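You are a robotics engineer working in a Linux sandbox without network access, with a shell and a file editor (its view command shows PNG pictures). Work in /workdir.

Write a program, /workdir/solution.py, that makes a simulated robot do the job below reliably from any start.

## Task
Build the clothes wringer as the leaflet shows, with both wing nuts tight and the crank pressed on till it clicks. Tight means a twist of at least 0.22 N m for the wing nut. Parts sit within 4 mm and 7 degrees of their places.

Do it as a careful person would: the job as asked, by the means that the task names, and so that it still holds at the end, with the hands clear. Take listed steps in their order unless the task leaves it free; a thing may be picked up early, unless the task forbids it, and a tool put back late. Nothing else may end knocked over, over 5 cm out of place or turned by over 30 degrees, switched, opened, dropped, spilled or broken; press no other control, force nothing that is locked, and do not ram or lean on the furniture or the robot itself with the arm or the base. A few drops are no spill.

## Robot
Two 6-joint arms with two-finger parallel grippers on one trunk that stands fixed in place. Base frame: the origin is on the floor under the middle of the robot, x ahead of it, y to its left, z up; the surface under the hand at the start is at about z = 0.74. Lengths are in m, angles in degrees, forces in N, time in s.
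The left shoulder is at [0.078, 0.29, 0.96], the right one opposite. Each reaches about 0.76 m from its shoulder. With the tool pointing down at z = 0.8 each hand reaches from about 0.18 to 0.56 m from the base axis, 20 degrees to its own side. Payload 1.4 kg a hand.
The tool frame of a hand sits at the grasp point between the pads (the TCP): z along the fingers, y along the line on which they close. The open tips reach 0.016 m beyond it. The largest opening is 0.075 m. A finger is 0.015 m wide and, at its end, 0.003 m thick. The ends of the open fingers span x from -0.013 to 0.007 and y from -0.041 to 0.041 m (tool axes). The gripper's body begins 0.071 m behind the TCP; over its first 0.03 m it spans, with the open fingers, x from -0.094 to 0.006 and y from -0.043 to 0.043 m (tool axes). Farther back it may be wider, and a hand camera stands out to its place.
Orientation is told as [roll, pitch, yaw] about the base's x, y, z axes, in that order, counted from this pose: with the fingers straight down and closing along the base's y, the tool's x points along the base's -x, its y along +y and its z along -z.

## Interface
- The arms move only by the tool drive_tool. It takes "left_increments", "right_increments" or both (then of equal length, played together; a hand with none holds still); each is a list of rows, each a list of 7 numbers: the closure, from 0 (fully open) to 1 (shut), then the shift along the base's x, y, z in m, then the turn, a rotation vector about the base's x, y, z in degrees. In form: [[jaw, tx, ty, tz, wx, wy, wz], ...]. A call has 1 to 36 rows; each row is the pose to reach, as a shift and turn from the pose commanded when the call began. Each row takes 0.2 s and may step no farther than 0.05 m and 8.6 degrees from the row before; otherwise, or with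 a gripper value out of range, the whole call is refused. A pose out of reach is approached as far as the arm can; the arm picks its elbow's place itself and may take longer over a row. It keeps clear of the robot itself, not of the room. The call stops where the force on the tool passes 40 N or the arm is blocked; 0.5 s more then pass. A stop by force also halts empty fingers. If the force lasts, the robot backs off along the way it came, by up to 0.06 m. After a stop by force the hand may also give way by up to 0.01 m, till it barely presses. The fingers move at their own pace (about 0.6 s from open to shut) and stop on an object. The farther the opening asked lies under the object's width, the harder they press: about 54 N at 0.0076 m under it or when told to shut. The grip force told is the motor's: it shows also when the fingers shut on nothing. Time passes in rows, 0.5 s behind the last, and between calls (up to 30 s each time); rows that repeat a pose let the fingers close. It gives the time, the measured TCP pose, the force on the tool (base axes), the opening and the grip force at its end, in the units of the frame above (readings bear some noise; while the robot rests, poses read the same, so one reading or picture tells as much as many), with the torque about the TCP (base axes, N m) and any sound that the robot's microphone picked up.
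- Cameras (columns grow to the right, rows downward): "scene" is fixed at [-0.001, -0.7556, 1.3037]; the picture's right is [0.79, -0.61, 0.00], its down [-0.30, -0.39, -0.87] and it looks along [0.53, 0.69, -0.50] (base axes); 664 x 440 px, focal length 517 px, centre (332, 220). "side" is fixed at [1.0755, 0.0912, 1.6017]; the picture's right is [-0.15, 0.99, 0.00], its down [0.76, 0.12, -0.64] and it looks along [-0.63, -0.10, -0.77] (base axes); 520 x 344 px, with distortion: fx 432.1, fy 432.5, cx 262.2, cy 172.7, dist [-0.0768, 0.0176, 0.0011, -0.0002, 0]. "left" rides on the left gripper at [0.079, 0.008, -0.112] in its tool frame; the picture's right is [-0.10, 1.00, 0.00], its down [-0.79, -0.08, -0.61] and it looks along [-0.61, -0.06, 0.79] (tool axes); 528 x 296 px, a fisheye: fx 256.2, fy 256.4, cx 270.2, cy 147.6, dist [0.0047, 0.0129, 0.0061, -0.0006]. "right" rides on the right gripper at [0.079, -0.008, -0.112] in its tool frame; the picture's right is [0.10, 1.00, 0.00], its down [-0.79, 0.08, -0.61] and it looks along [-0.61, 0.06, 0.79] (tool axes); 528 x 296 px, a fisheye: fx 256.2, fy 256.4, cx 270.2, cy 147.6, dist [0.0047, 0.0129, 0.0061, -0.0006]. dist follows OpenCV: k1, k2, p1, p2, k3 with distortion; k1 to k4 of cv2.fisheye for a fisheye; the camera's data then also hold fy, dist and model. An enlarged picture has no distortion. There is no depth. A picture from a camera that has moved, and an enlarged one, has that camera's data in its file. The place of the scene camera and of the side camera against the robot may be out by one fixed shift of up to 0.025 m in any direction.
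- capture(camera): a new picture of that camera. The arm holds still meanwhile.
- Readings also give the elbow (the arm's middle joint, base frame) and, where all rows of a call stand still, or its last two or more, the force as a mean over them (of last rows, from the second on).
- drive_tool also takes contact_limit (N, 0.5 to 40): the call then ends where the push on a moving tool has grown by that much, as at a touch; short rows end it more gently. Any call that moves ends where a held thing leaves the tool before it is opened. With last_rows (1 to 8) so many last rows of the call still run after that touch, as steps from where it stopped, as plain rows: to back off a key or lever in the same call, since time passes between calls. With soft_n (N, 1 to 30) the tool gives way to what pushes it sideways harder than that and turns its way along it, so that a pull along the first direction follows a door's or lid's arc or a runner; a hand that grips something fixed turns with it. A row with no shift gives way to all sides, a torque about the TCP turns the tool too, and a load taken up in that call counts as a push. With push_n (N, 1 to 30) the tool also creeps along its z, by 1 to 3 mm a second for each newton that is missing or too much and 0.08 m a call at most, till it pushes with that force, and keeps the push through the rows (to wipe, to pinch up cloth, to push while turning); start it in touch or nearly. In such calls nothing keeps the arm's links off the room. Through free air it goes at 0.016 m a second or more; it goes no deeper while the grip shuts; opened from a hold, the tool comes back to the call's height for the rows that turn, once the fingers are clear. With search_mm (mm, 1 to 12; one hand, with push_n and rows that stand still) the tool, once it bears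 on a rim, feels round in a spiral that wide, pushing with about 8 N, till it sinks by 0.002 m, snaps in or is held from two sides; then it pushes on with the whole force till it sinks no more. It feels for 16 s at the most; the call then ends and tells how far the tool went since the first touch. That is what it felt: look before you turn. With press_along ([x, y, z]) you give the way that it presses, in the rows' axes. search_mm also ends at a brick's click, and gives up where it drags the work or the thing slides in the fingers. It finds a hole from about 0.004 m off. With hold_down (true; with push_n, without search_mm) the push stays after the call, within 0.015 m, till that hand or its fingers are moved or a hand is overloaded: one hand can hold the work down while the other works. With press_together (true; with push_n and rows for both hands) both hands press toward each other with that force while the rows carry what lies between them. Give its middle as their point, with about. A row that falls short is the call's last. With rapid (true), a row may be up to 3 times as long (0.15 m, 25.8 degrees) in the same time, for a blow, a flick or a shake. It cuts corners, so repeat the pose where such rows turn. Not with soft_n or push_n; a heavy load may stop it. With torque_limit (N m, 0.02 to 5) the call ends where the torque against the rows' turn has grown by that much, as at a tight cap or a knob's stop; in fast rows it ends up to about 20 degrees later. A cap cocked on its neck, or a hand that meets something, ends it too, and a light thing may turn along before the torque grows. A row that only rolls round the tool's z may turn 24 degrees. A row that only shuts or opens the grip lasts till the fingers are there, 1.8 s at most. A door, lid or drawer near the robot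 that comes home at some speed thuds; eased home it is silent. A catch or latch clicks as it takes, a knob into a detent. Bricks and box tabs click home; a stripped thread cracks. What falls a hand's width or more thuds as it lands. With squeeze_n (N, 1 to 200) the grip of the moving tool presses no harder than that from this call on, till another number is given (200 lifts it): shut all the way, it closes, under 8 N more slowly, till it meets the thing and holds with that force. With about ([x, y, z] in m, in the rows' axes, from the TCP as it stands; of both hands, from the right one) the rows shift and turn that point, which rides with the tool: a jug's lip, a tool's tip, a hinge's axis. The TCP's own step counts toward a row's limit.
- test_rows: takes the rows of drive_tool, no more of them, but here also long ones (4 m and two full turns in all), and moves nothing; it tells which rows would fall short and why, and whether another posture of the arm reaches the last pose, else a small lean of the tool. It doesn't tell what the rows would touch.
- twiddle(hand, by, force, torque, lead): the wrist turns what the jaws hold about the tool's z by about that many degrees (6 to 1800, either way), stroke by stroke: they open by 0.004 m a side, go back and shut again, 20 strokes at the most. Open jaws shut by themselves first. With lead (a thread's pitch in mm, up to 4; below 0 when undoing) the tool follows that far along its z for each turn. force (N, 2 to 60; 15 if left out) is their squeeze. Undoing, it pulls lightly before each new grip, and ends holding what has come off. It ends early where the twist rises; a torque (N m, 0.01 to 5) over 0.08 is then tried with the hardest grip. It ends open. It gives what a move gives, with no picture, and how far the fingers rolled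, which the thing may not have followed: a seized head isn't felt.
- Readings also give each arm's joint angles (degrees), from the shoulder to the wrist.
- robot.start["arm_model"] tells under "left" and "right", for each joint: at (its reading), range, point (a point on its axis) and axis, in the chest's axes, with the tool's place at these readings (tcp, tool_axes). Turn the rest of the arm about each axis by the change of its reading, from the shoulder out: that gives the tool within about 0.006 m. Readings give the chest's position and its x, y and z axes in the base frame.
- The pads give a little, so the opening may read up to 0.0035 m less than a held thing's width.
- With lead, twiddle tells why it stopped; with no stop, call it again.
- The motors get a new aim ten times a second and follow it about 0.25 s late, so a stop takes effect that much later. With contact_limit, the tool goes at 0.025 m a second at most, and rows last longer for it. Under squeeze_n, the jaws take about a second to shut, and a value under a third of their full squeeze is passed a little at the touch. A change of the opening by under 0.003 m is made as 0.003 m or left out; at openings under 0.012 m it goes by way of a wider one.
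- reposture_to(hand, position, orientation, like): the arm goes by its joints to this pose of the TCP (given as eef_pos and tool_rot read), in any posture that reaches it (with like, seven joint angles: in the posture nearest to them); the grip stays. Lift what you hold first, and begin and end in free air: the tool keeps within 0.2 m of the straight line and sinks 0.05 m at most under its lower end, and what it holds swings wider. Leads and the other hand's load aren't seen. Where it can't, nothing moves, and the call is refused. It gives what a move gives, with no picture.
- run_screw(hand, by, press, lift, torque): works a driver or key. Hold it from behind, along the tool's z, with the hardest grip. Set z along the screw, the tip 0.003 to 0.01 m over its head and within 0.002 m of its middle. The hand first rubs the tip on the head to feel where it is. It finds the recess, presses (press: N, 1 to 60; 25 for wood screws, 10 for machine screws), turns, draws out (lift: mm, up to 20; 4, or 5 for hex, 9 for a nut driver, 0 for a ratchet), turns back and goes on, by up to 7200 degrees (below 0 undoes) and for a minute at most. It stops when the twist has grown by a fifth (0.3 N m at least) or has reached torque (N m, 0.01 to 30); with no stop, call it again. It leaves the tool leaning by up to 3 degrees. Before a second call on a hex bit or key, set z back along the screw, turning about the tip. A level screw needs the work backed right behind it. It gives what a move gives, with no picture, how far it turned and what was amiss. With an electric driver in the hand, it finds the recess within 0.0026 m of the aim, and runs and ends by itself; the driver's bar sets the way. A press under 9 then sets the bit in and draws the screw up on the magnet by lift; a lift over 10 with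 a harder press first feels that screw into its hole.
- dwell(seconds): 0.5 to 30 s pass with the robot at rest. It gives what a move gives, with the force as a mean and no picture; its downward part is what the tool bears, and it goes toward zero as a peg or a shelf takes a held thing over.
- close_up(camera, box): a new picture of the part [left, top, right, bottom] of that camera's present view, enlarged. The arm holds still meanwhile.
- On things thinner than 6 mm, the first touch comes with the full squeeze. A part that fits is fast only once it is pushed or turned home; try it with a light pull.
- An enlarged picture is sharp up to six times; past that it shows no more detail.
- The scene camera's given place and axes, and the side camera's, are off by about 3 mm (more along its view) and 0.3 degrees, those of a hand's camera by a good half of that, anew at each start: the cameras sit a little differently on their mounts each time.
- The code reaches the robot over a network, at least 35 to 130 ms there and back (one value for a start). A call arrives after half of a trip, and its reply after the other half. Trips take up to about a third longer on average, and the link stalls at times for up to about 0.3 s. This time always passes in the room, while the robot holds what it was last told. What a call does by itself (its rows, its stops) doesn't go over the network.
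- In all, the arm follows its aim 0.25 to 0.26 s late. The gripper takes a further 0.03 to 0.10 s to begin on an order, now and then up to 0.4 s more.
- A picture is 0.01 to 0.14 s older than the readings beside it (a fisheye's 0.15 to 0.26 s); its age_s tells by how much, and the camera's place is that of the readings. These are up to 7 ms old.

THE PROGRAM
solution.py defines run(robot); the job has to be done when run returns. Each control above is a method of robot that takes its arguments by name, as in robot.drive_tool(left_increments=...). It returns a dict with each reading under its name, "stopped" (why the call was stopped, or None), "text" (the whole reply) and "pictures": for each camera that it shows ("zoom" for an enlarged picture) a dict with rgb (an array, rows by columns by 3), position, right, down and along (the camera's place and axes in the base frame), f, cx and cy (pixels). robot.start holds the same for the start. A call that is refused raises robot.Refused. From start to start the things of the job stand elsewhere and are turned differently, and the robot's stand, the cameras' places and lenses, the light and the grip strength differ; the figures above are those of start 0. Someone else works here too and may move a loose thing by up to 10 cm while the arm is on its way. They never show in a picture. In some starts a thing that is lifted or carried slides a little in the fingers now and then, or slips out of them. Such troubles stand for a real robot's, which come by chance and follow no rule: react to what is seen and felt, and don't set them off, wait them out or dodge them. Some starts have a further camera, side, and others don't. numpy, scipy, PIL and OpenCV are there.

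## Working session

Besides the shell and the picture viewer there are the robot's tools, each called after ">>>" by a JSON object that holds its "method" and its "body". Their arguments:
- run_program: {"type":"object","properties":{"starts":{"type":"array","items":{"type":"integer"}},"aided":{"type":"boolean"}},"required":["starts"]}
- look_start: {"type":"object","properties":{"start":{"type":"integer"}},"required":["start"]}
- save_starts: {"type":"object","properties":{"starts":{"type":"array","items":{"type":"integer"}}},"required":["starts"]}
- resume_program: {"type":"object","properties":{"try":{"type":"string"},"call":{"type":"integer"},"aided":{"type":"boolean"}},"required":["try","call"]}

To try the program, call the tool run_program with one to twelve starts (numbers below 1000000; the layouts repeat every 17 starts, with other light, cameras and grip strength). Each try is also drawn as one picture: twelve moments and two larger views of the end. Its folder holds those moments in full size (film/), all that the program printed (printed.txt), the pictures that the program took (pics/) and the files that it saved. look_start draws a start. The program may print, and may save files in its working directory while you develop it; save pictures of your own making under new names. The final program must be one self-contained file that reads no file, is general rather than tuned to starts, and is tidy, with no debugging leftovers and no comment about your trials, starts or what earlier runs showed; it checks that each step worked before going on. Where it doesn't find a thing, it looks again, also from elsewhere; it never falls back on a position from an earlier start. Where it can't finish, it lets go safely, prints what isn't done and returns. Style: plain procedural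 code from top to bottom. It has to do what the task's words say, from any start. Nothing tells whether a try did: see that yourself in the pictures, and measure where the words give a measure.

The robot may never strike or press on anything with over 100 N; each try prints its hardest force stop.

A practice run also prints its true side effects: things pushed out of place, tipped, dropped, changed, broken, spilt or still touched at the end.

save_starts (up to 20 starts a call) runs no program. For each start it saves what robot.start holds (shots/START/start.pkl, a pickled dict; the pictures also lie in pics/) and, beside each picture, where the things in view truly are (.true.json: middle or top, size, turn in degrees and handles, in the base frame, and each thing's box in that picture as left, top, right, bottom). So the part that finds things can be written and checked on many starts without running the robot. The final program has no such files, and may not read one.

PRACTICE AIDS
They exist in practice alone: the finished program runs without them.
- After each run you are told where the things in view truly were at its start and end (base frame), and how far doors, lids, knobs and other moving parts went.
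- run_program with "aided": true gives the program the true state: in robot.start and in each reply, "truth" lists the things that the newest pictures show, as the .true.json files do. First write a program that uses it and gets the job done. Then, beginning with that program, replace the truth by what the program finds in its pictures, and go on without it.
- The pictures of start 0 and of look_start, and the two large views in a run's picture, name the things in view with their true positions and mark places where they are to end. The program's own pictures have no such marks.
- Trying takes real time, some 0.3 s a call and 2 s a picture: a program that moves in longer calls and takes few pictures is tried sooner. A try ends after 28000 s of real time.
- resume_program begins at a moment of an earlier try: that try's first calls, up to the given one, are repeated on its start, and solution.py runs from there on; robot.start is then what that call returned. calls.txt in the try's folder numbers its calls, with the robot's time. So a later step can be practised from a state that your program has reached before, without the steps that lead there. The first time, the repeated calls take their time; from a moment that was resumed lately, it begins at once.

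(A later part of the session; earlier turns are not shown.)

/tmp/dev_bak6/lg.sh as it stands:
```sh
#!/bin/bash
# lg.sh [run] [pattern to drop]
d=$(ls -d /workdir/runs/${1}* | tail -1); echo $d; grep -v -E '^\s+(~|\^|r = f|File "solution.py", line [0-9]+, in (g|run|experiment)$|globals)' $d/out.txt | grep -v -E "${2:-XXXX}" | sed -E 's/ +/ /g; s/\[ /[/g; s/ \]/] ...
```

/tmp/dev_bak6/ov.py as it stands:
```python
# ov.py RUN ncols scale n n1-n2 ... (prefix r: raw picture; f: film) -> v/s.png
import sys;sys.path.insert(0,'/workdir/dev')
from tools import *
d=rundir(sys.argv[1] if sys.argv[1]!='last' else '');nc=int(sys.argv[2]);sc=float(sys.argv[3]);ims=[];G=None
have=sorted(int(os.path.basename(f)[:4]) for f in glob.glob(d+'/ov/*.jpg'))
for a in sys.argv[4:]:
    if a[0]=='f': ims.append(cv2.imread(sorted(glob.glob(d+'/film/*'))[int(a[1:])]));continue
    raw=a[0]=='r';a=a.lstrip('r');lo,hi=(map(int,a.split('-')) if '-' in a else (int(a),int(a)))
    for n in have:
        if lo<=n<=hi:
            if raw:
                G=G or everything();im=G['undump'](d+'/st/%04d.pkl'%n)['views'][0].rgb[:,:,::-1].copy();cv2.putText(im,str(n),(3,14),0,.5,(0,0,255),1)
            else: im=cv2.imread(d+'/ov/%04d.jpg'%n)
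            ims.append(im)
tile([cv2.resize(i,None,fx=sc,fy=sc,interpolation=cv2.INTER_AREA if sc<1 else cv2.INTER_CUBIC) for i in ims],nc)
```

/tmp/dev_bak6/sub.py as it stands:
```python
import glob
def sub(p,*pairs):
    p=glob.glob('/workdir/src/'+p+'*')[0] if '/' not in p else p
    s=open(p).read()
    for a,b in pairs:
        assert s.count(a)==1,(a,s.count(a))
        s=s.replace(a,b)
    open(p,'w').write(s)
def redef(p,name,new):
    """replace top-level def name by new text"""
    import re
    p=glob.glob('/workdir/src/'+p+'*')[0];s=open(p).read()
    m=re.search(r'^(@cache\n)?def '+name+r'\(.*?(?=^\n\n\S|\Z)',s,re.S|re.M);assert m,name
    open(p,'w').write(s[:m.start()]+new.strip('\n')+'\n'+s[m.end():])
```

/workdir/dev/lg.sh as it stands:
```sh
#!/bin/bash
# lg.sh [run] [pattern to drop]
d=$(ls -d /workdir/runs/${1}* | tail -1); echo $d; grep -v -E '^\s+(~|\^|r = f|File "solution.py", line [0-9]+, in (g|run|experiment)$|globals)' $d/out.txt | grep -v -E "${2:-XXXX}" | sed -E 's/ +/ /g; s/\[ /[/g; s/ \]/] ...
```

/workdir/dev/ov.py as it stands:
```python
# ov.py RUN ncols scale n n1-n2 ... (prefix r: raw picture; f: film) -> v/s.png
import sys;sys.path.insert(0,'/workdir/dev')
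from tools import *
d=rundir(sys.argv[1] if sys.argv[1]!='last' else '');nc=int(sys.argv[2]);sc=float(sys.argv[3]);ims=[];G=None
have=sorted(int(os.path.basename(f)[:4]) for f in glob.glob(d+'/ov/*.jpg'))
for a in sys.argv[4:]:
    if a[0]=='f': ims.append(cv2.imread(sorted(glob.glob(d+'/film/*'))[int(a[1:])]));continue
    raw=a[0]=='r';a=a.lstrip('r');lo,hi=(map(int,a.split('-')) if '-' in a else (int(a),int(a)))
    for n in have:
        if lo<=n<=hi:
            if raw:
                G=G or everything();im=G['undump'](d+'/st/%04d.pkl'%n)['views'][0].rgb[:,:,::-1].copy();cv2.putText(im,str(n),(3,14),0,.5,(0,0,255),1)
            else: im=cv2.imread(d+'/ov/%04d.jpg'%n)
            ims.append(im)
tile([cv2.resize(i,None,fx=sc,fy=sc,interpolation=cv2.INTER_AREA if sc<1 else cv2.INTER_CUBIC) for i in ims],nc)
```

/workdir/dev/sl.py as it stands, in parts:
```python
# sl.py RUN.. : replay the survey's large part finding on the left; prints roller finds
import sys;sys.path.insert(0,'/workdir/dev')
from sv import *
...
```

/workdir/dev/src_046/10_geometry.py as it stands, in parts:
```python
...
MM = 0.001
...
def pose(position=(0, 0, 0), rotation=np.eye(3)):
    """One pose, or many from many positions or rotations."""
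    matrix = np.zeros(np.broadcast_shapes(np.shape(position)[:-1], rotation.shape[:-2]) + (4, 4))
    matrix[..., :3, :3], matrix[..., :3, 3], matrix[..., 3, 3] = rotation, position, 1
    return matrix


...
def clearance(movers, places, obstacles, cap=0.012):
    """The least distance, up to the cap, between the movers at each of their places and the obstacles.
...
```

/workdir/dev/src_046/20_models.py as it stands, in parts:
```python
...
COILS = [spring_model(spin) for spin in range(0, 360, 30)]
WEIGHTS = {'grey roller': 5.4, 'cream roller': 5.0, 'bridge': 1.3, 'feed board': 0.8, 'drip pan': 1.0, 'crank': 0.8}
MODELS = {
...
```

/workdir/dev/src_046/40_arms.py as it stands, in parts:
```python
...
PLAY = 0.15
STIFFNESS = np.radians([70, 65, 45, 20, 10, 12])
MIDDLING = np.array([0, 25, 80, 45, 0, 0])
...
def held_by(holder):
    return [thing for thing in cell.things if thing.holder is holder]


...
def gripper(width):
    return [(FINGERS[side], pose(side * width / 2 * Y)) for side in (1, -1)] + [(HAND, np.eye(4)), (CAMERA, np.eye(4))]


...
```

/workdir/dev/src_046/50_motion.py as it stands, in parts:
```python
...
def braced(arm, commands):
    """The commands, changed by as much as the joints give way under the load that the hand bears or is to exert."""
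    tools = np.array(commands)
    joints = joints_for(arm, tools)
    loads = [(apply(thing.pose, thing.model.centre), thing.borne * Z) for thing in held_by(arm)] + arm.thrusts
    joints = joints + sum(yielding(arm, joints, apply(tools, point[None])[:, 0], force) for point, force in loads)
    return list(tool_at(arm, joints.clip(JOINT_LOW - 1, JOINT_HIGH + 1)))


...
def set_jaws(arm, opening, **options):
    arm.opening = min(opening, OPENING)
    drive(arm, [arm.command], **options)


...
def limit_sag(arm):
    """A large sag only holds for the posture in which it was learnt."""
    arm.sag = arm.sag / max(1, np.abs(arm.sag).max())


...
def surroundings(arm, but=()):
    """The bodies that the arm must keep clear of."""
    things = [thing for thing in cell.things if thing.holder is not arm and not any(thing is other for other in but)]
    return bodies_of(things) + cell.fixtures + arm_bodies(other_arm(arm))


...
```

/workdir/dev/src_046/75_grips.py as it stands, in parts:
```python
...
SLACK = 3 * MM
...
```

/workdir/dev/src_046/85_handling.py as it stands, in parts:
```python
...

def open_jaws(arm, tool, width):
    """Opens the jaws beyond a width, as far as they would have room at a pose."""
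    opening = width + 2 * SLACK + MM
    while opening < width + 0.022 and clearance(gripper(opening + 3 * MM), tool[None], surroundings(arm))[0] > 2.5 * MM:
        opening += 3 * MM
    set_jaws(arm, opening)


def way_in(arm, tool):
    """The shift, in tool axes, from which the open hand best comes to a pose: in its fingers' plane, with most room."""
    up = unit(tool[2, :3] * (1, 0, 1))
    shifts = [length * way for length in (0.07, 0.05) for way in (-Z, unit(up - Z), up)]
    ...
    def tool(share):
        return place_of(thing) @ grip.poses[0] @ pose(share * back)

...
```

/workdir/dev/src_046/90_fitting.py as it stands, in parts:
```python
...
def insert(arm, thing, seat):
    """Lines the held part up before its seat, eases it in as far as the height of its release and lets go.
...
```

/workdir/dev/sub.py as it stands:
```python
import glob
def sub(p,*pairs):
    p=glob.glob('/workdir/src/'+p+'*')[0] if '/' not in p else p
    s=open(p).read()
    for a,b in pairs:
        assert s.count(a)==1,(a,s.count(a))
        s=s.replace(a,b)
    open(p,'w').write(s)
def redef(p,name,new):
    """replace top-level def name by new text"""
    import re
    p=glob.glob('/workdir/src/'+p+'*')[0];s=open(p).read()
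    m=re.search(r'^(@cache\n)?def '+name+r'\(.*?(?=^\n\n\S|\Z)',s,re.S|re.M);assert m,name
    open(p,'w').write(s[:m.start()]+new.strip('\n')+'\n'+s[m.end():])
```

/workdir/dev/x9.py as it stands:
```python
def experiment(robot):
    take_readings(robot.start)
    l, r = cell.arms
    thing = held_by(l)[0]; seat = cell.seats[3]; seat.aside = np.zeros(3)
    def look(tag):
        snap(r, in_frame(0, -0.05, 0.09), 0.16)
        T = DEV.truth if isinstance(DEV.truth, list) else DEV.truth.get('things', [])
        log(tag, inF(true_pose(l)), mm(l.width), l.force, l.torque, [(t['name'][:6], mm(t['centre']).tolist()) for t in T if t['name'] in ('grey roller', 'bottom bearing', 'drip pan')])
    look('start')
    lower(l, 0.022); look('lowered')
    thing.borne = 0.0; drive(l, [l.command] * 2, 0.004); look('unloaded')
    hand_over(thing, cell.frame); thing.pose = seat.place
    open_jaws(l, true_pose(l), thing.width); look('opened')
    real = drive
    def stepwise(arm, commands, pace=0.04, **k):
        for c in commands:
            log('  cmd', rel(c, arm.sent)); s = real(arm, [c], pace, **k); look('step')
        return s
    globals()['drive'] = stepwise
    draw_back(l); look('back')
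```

```bash
cd /workdir; cat > /tmp/e4.py <<'E'
import sys;sys.path.insert(0,'/workdir/dev')
from sub import *
sub('40',("np.radians([70, 65, 45, 20, 10, 12])","np.radians([80, 80, 80, 10, 10, 10])\nHAND_WEIGHT = 0.4"))
sub('20',("{'grey roller': 5.4, 'cream roller': 5.0, 'bridge': 1.3, 'feed board': 0.8, 'drip pan': 1.0, 'crank': 0.8}","{'grey roller': 4.6, 'cream roller': 4.5, 'bridge': 1.1, 'feed board': 0.6, 'drip pan': 1.25, 'crank': 0.55}"))
sub('50',("for thing in held_by(arm)] + arm.thrusts\n","for thing in held_by(arm)]\n    loads += [(0 * Z, HAND_WEIGHT * Z)] + arm.thrusts\n"))
redef('85','open_jaws','''
def open_jaws(arm, tool, width):
    """Opens the jaws beyond a width, as far as they would have room at a pose."""
    def room(opening):
        return clearance(gripper(opening), tool[None], surroundings(arm))[0]

    opening = width + 2 * SLACK + MM
    while opening < width + 0.022 and room(opening + 3 * MM) > min(2.5 * MM, room(opening) + 0.5 * MM):
        opening += 3 * MM
    set_jaws(arm, opening)
''')
sub('90',("        thing.borne = 0.0\n","        thing.borne = 0.0\n        limit_sag(arm)\n"))
E
python3 /tmp/e4.py; for r in 44 47; do dev/lg.sh 046_start$r " fit | settle " | awk '/INSERT . bridge/{p=1} p{print} /CK bridge/{exit}' | cut -c1-150 | head -48; done
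```

```text
[533 963s] INSERT r bridge [0. 0. 185.] h1 tilt50 yaw91
[537 969s] M r NOFRAME L39 [1.3 -0.9 224.6] [-0.6 -0.1 -0.3] v [2.5 2.1] F [-3. -2. -2.]
[538 974s] post l True [-135.1 241.6 383.]
[539 974s] M l L39 [0.7 -0.7 224.] [-0.7 -0.1 -0.2] v [1.3 1.4] F [-3. -2. -3.]
[541 974s] M l L39 [0.1 -0.6 224.4] [-1.1 -0.1 -0.4] v [0.9 0.9] F [-3. -2. -3.]
[546 978s] M lr L25 [-6.5 -0. 205.4] [-0.3 0.3 3.2] v [4.2 2.3] F [4. 0. -1.]
[551 982s] M lr L25 [-1.4 0.4 208.1] [0. 0.1 0.5] v [3.2 1.9] F [4. 1. -0.]
[556 986s] M lr L25 [-0.1 -1.5 211.2] [-0.1 -0.1 0.2] v [2.5 1.7] F [0. -0. -3.]
[560 990s] M lr L25 [8. 0.3 215.2] [0.1 -0. -4.] v [1. 1.] F [5. 1. -1.]
[565 994s] M lr L25 [-0.9 0.5 212.4] [0.1 -0.1 -0.1] v [1. 0.9] F [3. 1. 0.]
[570 998s] M lr L25 [0.2 -0.8 208.9] [0.1 -0. 0.] v [0.9 0.9] F [4. 0. 1.]
[574 1002s] M lr L11 [-4.8 -0.4 206.8] [0.5 -0.9 3.4] v [3.6 2.2] F [3. 0. 2.]
[574 1002s] RUB 2.0
[581 1014s] M lr L11 [0.1 1.7 196.1] [0.1 -0. 0.1] v [2.8 1.9] F [2. 1. -1.]
[588 1021s] M lr L0 [1.4 -0.1 193.9] [0.8 9.8 -0.5] v [1.9 1.5] F 
[588 1021s] sits False [[3.0, 0.1, 14.1], [-0.2, -0.2, 3.7]]
[591 1034s] post l True [-34.3 114.4 481.1]
[594 1034s] M l L0 [9.5 1.8 186.6] [-0.4 -2.2 -3.7] v [0.9 0.8] F 
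[594 1034s] sits False [[17.6, 2.9, -0.0], [1.3, 0.7, 3.1]]
[595 1040s] post l True [-116.1 33. 482.4]
[598 1040s] M l L0 [6.2 -1.9 198.3] [3.7 7.5 -2.4] v [0.9 1.3] F 
[598 1040s] sits False [[12.2, -1.6, 23.9], [0.3, -2.3, 2.7]]
[602 1056s] post r True [-54.5 -200.9 426.8]
[604 1056s] M r L0 [12.9 11. 192.2] [1.6 -5.8 -3.5] v [2. 2.3] F 
[604 1056s] sits False [[20.6, 12.0, 9.0], [5.2, 10.0, 5.4]]
bridge: the bridge sits amiss
[604 1056s] RECOVER
[609 1070s] TAKE r bridge [9.7 3.3 196.4] w12 tilt84 yaw8 [-15. 0. 6.]
[618 1082s] took 11.6 [-1. 2.6 0.] [0. 0. -0.6]
bridge: the right arm fell short of its goal
[620 1086s] RECOVER
[625 1091s] INSERT r bridge [0. 0. 185.] h1 tilt88 yaw10
[629 1097s] M r NOFRAME L39 [-0.7 1.3 224.2] [-1. 1.4 0.6] v [3.5 3.2] F [1. 1. -2.]
[630 1102s] post l True [-217.1 226. 289.5]
[631 1102s] M l L39 [-0.6 -1.7 224.6] [-1.1 1.6 0.7] v [2.5 2.5] F [1. 1. -3.]
[632 1102s] M l L39 [0.9 -3.3 224.3] [-1.4 1.9 0.4] v [1.6 2.2] F [1. 1. -3.]
[635 1105s] M lr L25 [0.1 0.7 211.9] [0.1 0.3 -0.5] v [1.5 2.] F [0. -0. -1.]
[638 1108s] M lr L25 [-0.4 0.7 210.6] [0. 0.1 -0.1] v [1.3 1.9] F [0. -0. -0.]
[641 1111s] M lr L25 [0.2 0.7 209.6] [-0.2 -0.1 0.4] v [1.3 1.8] F [-1. -2. 0.]
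[644 1114s] M lr L25 [0.5 -0.4 210.] [-0.1 0.1 0.1] v [1.2 1.7] F [0. -0. -1.]
[647 1118s] M lr L11 [0.4 -0.2 205.] [0.1 -1.1 0.1] v [1.2 1.7] F [0. -2. 0.]
[647 1118s] RUB 2.0
[652 1131s] M lr L11 [-0.3 0.9 199.2] [0.5 -0.1 0.2] v [1.2 1.6] F [2. 0. -1.]
[658 1137s] M lr L0 [1.2 -1. 185.4] [-0.3 -0.2 -0.4] v [0.6 1.1] F 
[658 1137s] sits True [[2.1, -0.9, -0.2], [0.2, -1.2, 1.1]]
[658 1137s] ended at [1.2 -1. 185.4] [-0.35 0.41 179.55]
[658 1137s] == CK bridge wall 2484 cpu 395
[425 699s] INSERT r bridge [0. 0. 185.] h1 tilt50 yaw91
[429 705s] M r NOFRAME L39 [0.5 -0.2 225.7] [0. -0.4 -0.2] v [2.5 2.2] F [-3. -0. -2.]
[430 711s] post l True [-134.2 243. 383.4]
[431 711s] M l L39 [0.5 0.6 225.5] [-0.1 -0.5 -0.1] v [1.4 1.4] F [-2. -1. -2.]
[433 711s] M l L39 [-5.7 -0.9 225.4] [-0.2 -0.4 2.7] v [3.3 2.3] F [-2. -1. -2.]
[438 715s] M lr L25 [0. 0.1 208.4] [-0.1 -0. 0.7] v [3.4 2.4] F [-0. 0. -2.]
[443 719s] M lr L25 [-0.2 0. 208.1] [-0.1 0.5 -0.1] v [3.4 2.4] F [5. 1. -1.]
[448 723s] M lr L11 [13.7 -3.4 197.5] [-0.1 0.1 -5.8] v [3. 2.5] F [4. -0. -1.]
[455 730s] M lr L0 [8.1 1.8 195.5] [1.1 9.5 -3.8] v [1. 1.] F 
[455 730s] sits False [[17.0, 2.9, 15.6], [-0.8, 0.8, 5.4]]
[459 748s] post l True [-57.2 103.7 480.7]
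[462 748s] M l L0 [7.3 2.6 195.] [0.8 9.7 -3.8] v [0.8 0.7] F 
[462 748s] sits False [[16.2, 3.7, 14.6], [-1.6, 1.5, 5.4]]
[463 754s] post l True [3.2 206. 428.9]
[466 754s] M l L0 [6.8 3. 196.8] [1.6 7.5 -3.2] v [0.8 0.8] F 
[466 754s] sits False [[14.4, 3.9, 17.6], [-0.7, 2.1, 6.0]]
[470 772s] post r True [-56.9 -199.8 426.8]
[472 772s] M r L0 [8.8 1.5 191.2] [2.8 10.3 -3.] v [2. 2.] F 
[472 772s] sits False [[16.4, 2.2, 15.5], [1.3, 0.8, -3.1]]
bridge: the bridge sits amiss
[472 772s] RECOVER
[478 790s] TAKE l bridge [8.4 1.4 200.8] w12 tilt81 yaw-2 [-15. 0. 6.]
[486 801s] took 11.4 [-0.8 0.2 0.] [0. 0. 0.]
bridge: the left arm fell short of its goal
[488 804s] RECOVER
[493 809s] INSERT l bridge [0. 0. 185.] h1 tilt91 yaw1
[497 817s] M l NOFRAME L39 [2. 2. 224.2] [1. 1.5 -1.2] v [4.8 5.4] F [0. 1. -0.]
[498 822s] post r True [-176.3 -101.3 467.5]
[499 822s] M r L39 [1.3 -4.5 224.6] [1. 0.6 -1.8] v [1.9 2.4] F [0. -0. 0.]
[501 822s] M r L39 [1.9 -4.3 224.8] [1. -1.2 -1.9] v [1.1 1.6] F [0. -0. 0.]
[505 826s] M rl L25 [-0.6 -2. 212.5] [0.2 0. 0.1] v [1. 1.5] F [-0. -1. -0.]
[509 830s] M rl L25 [1.4 0.5 209.7] [-0. -0.3 0.4] v [0.9 1.4] F [0. -1. -0.]
[513 833s] M rl L25 [0.3 0.1 209.9] [-0.2 0. -0.1] v [0.9 1.4] F [-1. -1. -0.]
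[517 836s] M rl L11 [0.6 0.6 206.2] [0.1 -0.8 -0.1] v [0.9 1.3] F [-1. -0. 2.]
[517 836s] RUB 2.0
[523 850s] M rl L11 [-0.3 -0.5 196.3] [-0.2 0. 0.] v [0.9 1.2] F [-1. 2. 0.]
[529 856s] M rl L0 [1. -0.5 185.4] [0.4 -0.2 0.3] v [0.9 0.8] F 
[529 856s] sits True [[0.4, -0.6, 1.3], [1.6, -0.4, -0.5]]
[529 856s] ended at [1. -0.5 185.4] [0.28 0.7 -179.71]
[529 856s] == CK bridge wall 2054 cpu 302
```

```bash
cd /workdir; dev/lg.sh 046_start44 "XXX" | awk -F'[][ ]' '$2>=536 && $2<=560' | cut -c1-150;  python3 dev/ov.py 046_start44 4 0.62 536-546 549-550
```

```text
[536 969s] fit r frame 0.00 n0 x0 e-0 [0. 0. 0.] [0. 0. 0.]
[536 969s] fit r bridge 0.74 n86 x1 e27 [0.6 0. -0.3] [-0.1 -0.1 -0.]
[537 969s] fit r frame 0.00 n0 x0 e-0 [0. 0. 0.] [0. 0. 0.]
[537 969s] fit r bridge 0.79 n140 x2 e52 [-0.3 -0.4 0.1] [0.1 -0.2 0.1]
[537 969s] M r NOFRAME L39 [1.3 -0.9 224.6] [-0.6 -0.1 -0.3] v [2.5 2.1] F [-3. -2. -2.]
[538 974s] post l True [-135.1 241.6 383.]
[539 974s] fit l frame 0.65 n62 x1 e14 [-0.3 -1.5 -0.2] [0.1 -0.1 0.1]
[539 974s] fit l bridge 0.83 n170 x1 e70 [-0. -0.7 -1.6] [-0.2 -0.1 -0.]
[539 974s] M l L39 [0.7 -0.7 224.] [-0.7 -0.1 -0.2] v [1.3 1.4] F [-3. -2. -3.]
[540 974s] fit l frame 0.54 n161 x5 e18 [0.5 -0.8 -0.4] [0.4 0.1 0.4]
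[540 974s] fit l frame 0.56 n159 x1 e21 BOLD [0.6 -0.8 -0.5] [0.1 0. 0.4]
[540 974s] fit l bridge 0.85 n272 x2 e117 [-0.1 -0.2 -0.4] [-0.4 -0.1 -0.3]
[541 974s] fit l frame 0.55 n78 x1 e10 [0.2 0.3 -0.5] [0.1 -0.2 -0.]
[541 974s] fit l frame 0.66 n78 x2 e18 BOLD [-0.6 2.1 0.7] [-0.1 -0. -2.6]
[541 974s] fit l bridge 0.92 n167 x4 e82 [-0.8 -1.1 0.8] [-0.2 0.3 -0.]
[541 974s] M l L39 [0.1 -0.6 224.4] [-1.1 -0.1 -0.4] v [0.9 0.9] F [-3. -2. -3.]
[542 978s] settle r [0.4 -0.3 -4.2] [-0.2 0.3 -0.2]
[543 978s] fit l frame 0.62 n89 x1 e18 [0. -0.3 0.2] [0.2 0. -0.1]
[543 978s] fit l bridge 0.84 n273 x1 e115 [0.1 0.6 -0.4] [-0.1 -0.2 0.]
[544 978s] fit l frame 0.55 n78 x0 e10 [0.5 -0.2 -0.2] [0. -0. 0.]
[544 978s] fit l frame 0.70 n82 x4 e21 BOLD [-0.6 2. 0.8] [-0.1 0.1 -3.8]
[544 978s] fit l bridge 0.87 n165 x1 e74 [-0. -0.1 0.1] [-0.1 0.2 0.1]
[545 978s] fit r frame 0.00 n0 x0 e-0 [0. 0. 0.] [0. 0. 0.]
[545 978s] fit r bridge 0.74 n86 x0 e27 [0.7 0. -0.1] [-0.1 -0. -0.]
[546 978s] fit r frame 0.62 n2 x0 e0 [-2.8 -0.4 -6.3] [0. 0. 0.]
[546 978s] fit r bridge 0.78 n139 x1 e49 [-0.1 -0.3 0.] [0. -0.1 0.]
[546 978s] M lr L25 [-6.5 -0. 205.4] [-0.3 0.3 3.2] v [4.2 2.3] F [4. 0. -1.]
[547 982s] settle r [-0.9 0.4 -1.9] [-0. 0. 0.3]
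[548 982s] fit l frame 0.29 n136 x140 e-64 [-4.4 -5.3 -8.4] [-0.1 0.1 -1.5]
[548 982s] fit l frame 0.57 n135 x5 e19 BOLD [-14. 0.7 -1.3] [0.3 0.1 3.7]
[548 982s] fit l bridge 0.85 n255 x0 e108 [0.3 0.1 -0.] [-0. -0.1 -0.1]
[549 982s] fit l frame 0.69 n93 x1 e25 [-0.7 0.8 0.8] [-0.1 0.1 -0.5]
[549 982s] fit l bridge 0.83 n195 x2 e80 [-0. -0.7 -0.3] [-0.1 0.3 -0.]
[550 982s] fit r frame 0.00 n0 x0 e-0 [0. 0. 0.] [0. 0. 0.]
[550 982s] fit r bridge 0.70 n82 x1 e23 [1.1 0. 0.] [-0.1 -0. -0.]
[551 982s] fit r frame 0.62 n3 x3 e-0 [1.8 -0.1 -6.5] [0. 0. 0.1]
[551 982s] fit r bridge 0.80 n138 x1 e52 [-0.3 -0.1 0.1] [0.1 -0.2 0.1]
[551 982s] M lr L25 [-1.4 0.4 208.1] [0. 0.1 0.5] v [3.2 1.9] F [4. 1. -0.]
[552 986s] settle r [-0. -1.3 1.4] [-0.1 -0.1 0.2]
[553 986s] fit l frame 0.28 n169 x54 e-42 [0.6 -0.9 -7.] [-0.2 0. -1.]
[553 986s] fit l frame 0.56 n132 x16 e14 BOLD [-12.6 -0.2 -5.] [0. -0.2 4.9]
[553 986s] fit l bridge 0.86 n251 x1 e110 [-0.2 0.5 -0.3] [0. -0.1 0.]
[554 986s] fit l frame 0.68 n98 x0 e26 [-0.1 1.6 0.6] [-0.1 0. 0.]
[554 986s] fit l bridge 0.86 n209 x1 e93 [0.2 -0.5 -0.4] [-0.1 0.2 0.]
[555 986s] fit r frame 0.00 n0 x0 e-0 [0. 0. 0.] [0. 0. 0.]
[555 986s] fit r bridge 0.73 n85 x0 e26 [0.6 -0. -0.1] [-0.1 -0. -0.]
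[556 986s] fit r frame 0.00 n0 x0 e-0 [0. 0. 0.] [0. 0. 0.]
[556 986s] fit r bridge 0.80 n141 x3 e53 [-0.6 -0.1 0.1] [0.1 -0.2 0.4]
[556 986s] M lr L25 [-0.1 -1.5 211.2] [-0.1 -0.1 0.2] v [2.5 1.7] F [0. -0. -3.]
[557 990s] settle r [0.7 0.1 4.4] [0.2 -0. -0.2]
[558 990s] fit l frame 0.26 n171 x44 e-42 [0.6 -1.6 -6.1] [-0.3 -0. -1.]
[558 990s] fit l frame 0.59 n143 x6 e22 BOLD [-14.4 0.1 -1.4] [0.3 -0.1 4.2]
[558 990s] fit l bridge 0.85 n253 x1 e109 [0.3 -0.3 0.4] [-0.1 -0.1 0.]
[559 990s] fit l frame 0.55 n108 x2 e14 [-0.9 -0.7 -1.2] [0. -0.1 -0.]
[559 990s] fit l frame 0.66 n111 x4 e25 BOLD [-3.1 4.8 1.9] [-0.1 -0.2 -3.1]
[559 990s] fit l bridge 0.90 n218 x2 e105 [0.4 -0.5 0.4] [-0.2 0. 0.1]
[560 990s] fit r frame 0.00 n0 x0 e-0 [0. 0. 0.] [0. 0. 0.]
[560 990s] fit r bridge 0.70 n85 x2 e23 [1.6 0. 0.3] [-0.1 0.1 0.]
[560 990s] M lr L25 [8. 0.3 215.2] [0.1 -0. -4.] v [1. 1.] F [5. 1. -1.]
```

View /workdir/v/s.png

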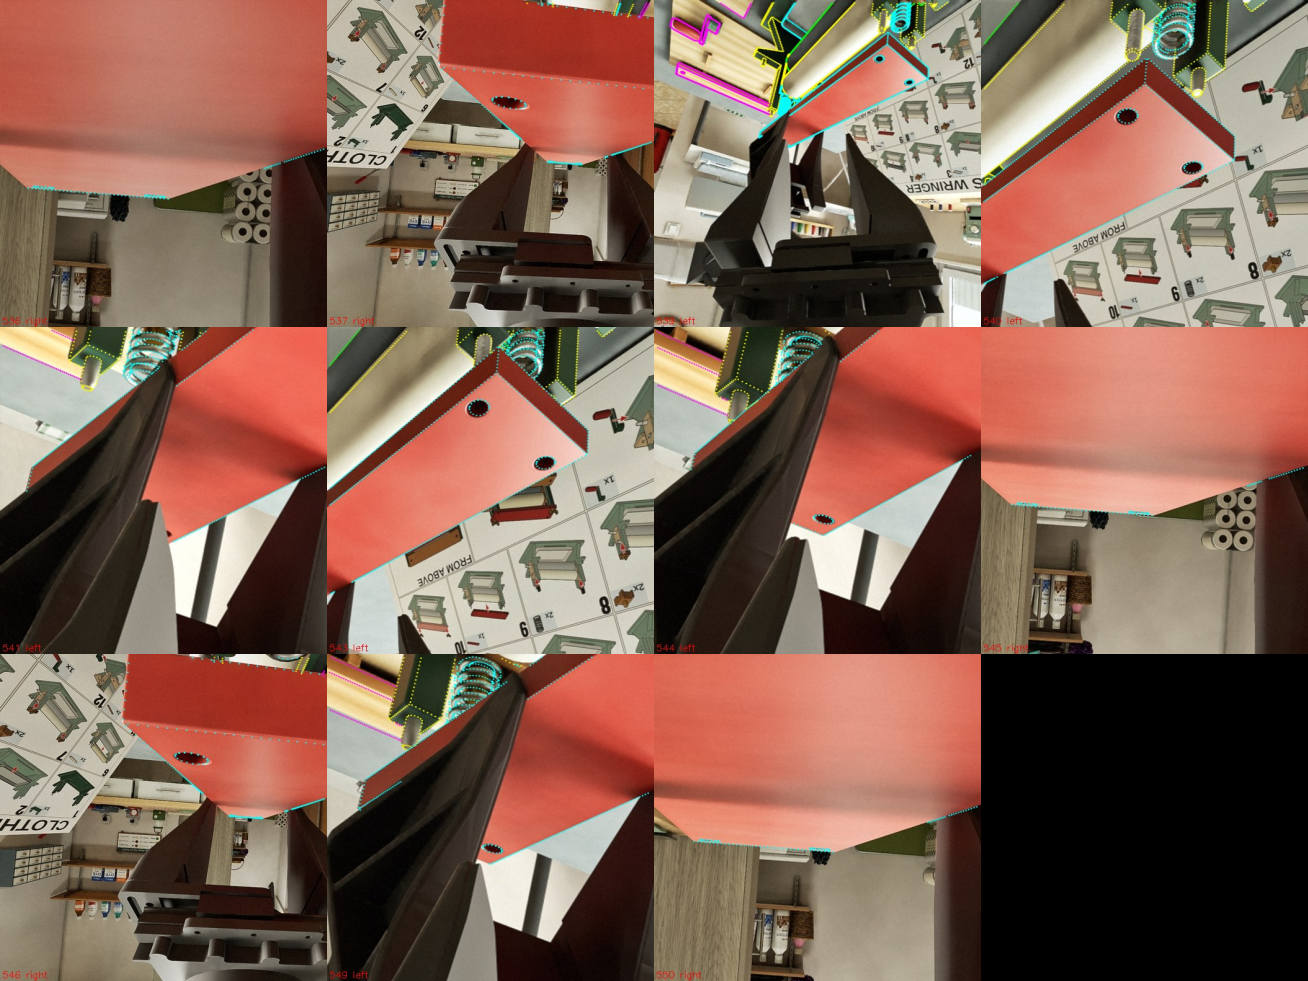

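```bash
cd /workdir; ls; wc -l src/*.py
```

```text
ck
dev
pics
runs
shots
solution.py
src
start0
v
   203 src/10_geometry.py
   156 src/20_models.py
   201 src/30_vision.py
   205 src/40_arms.py
   267 src/50_motion.py
   177 src/60_sight.py
   245 src/65_search.py
   140 src/70_survey.py
   294 src/75_grips.py
    46 src/80_seats.py
   222 src/85_handling.py
   104 src/88_nuts.py
    83 src/89_crank.py
   248 src/90_fitting.py
    98 src/95_job.py
  2689 total
```

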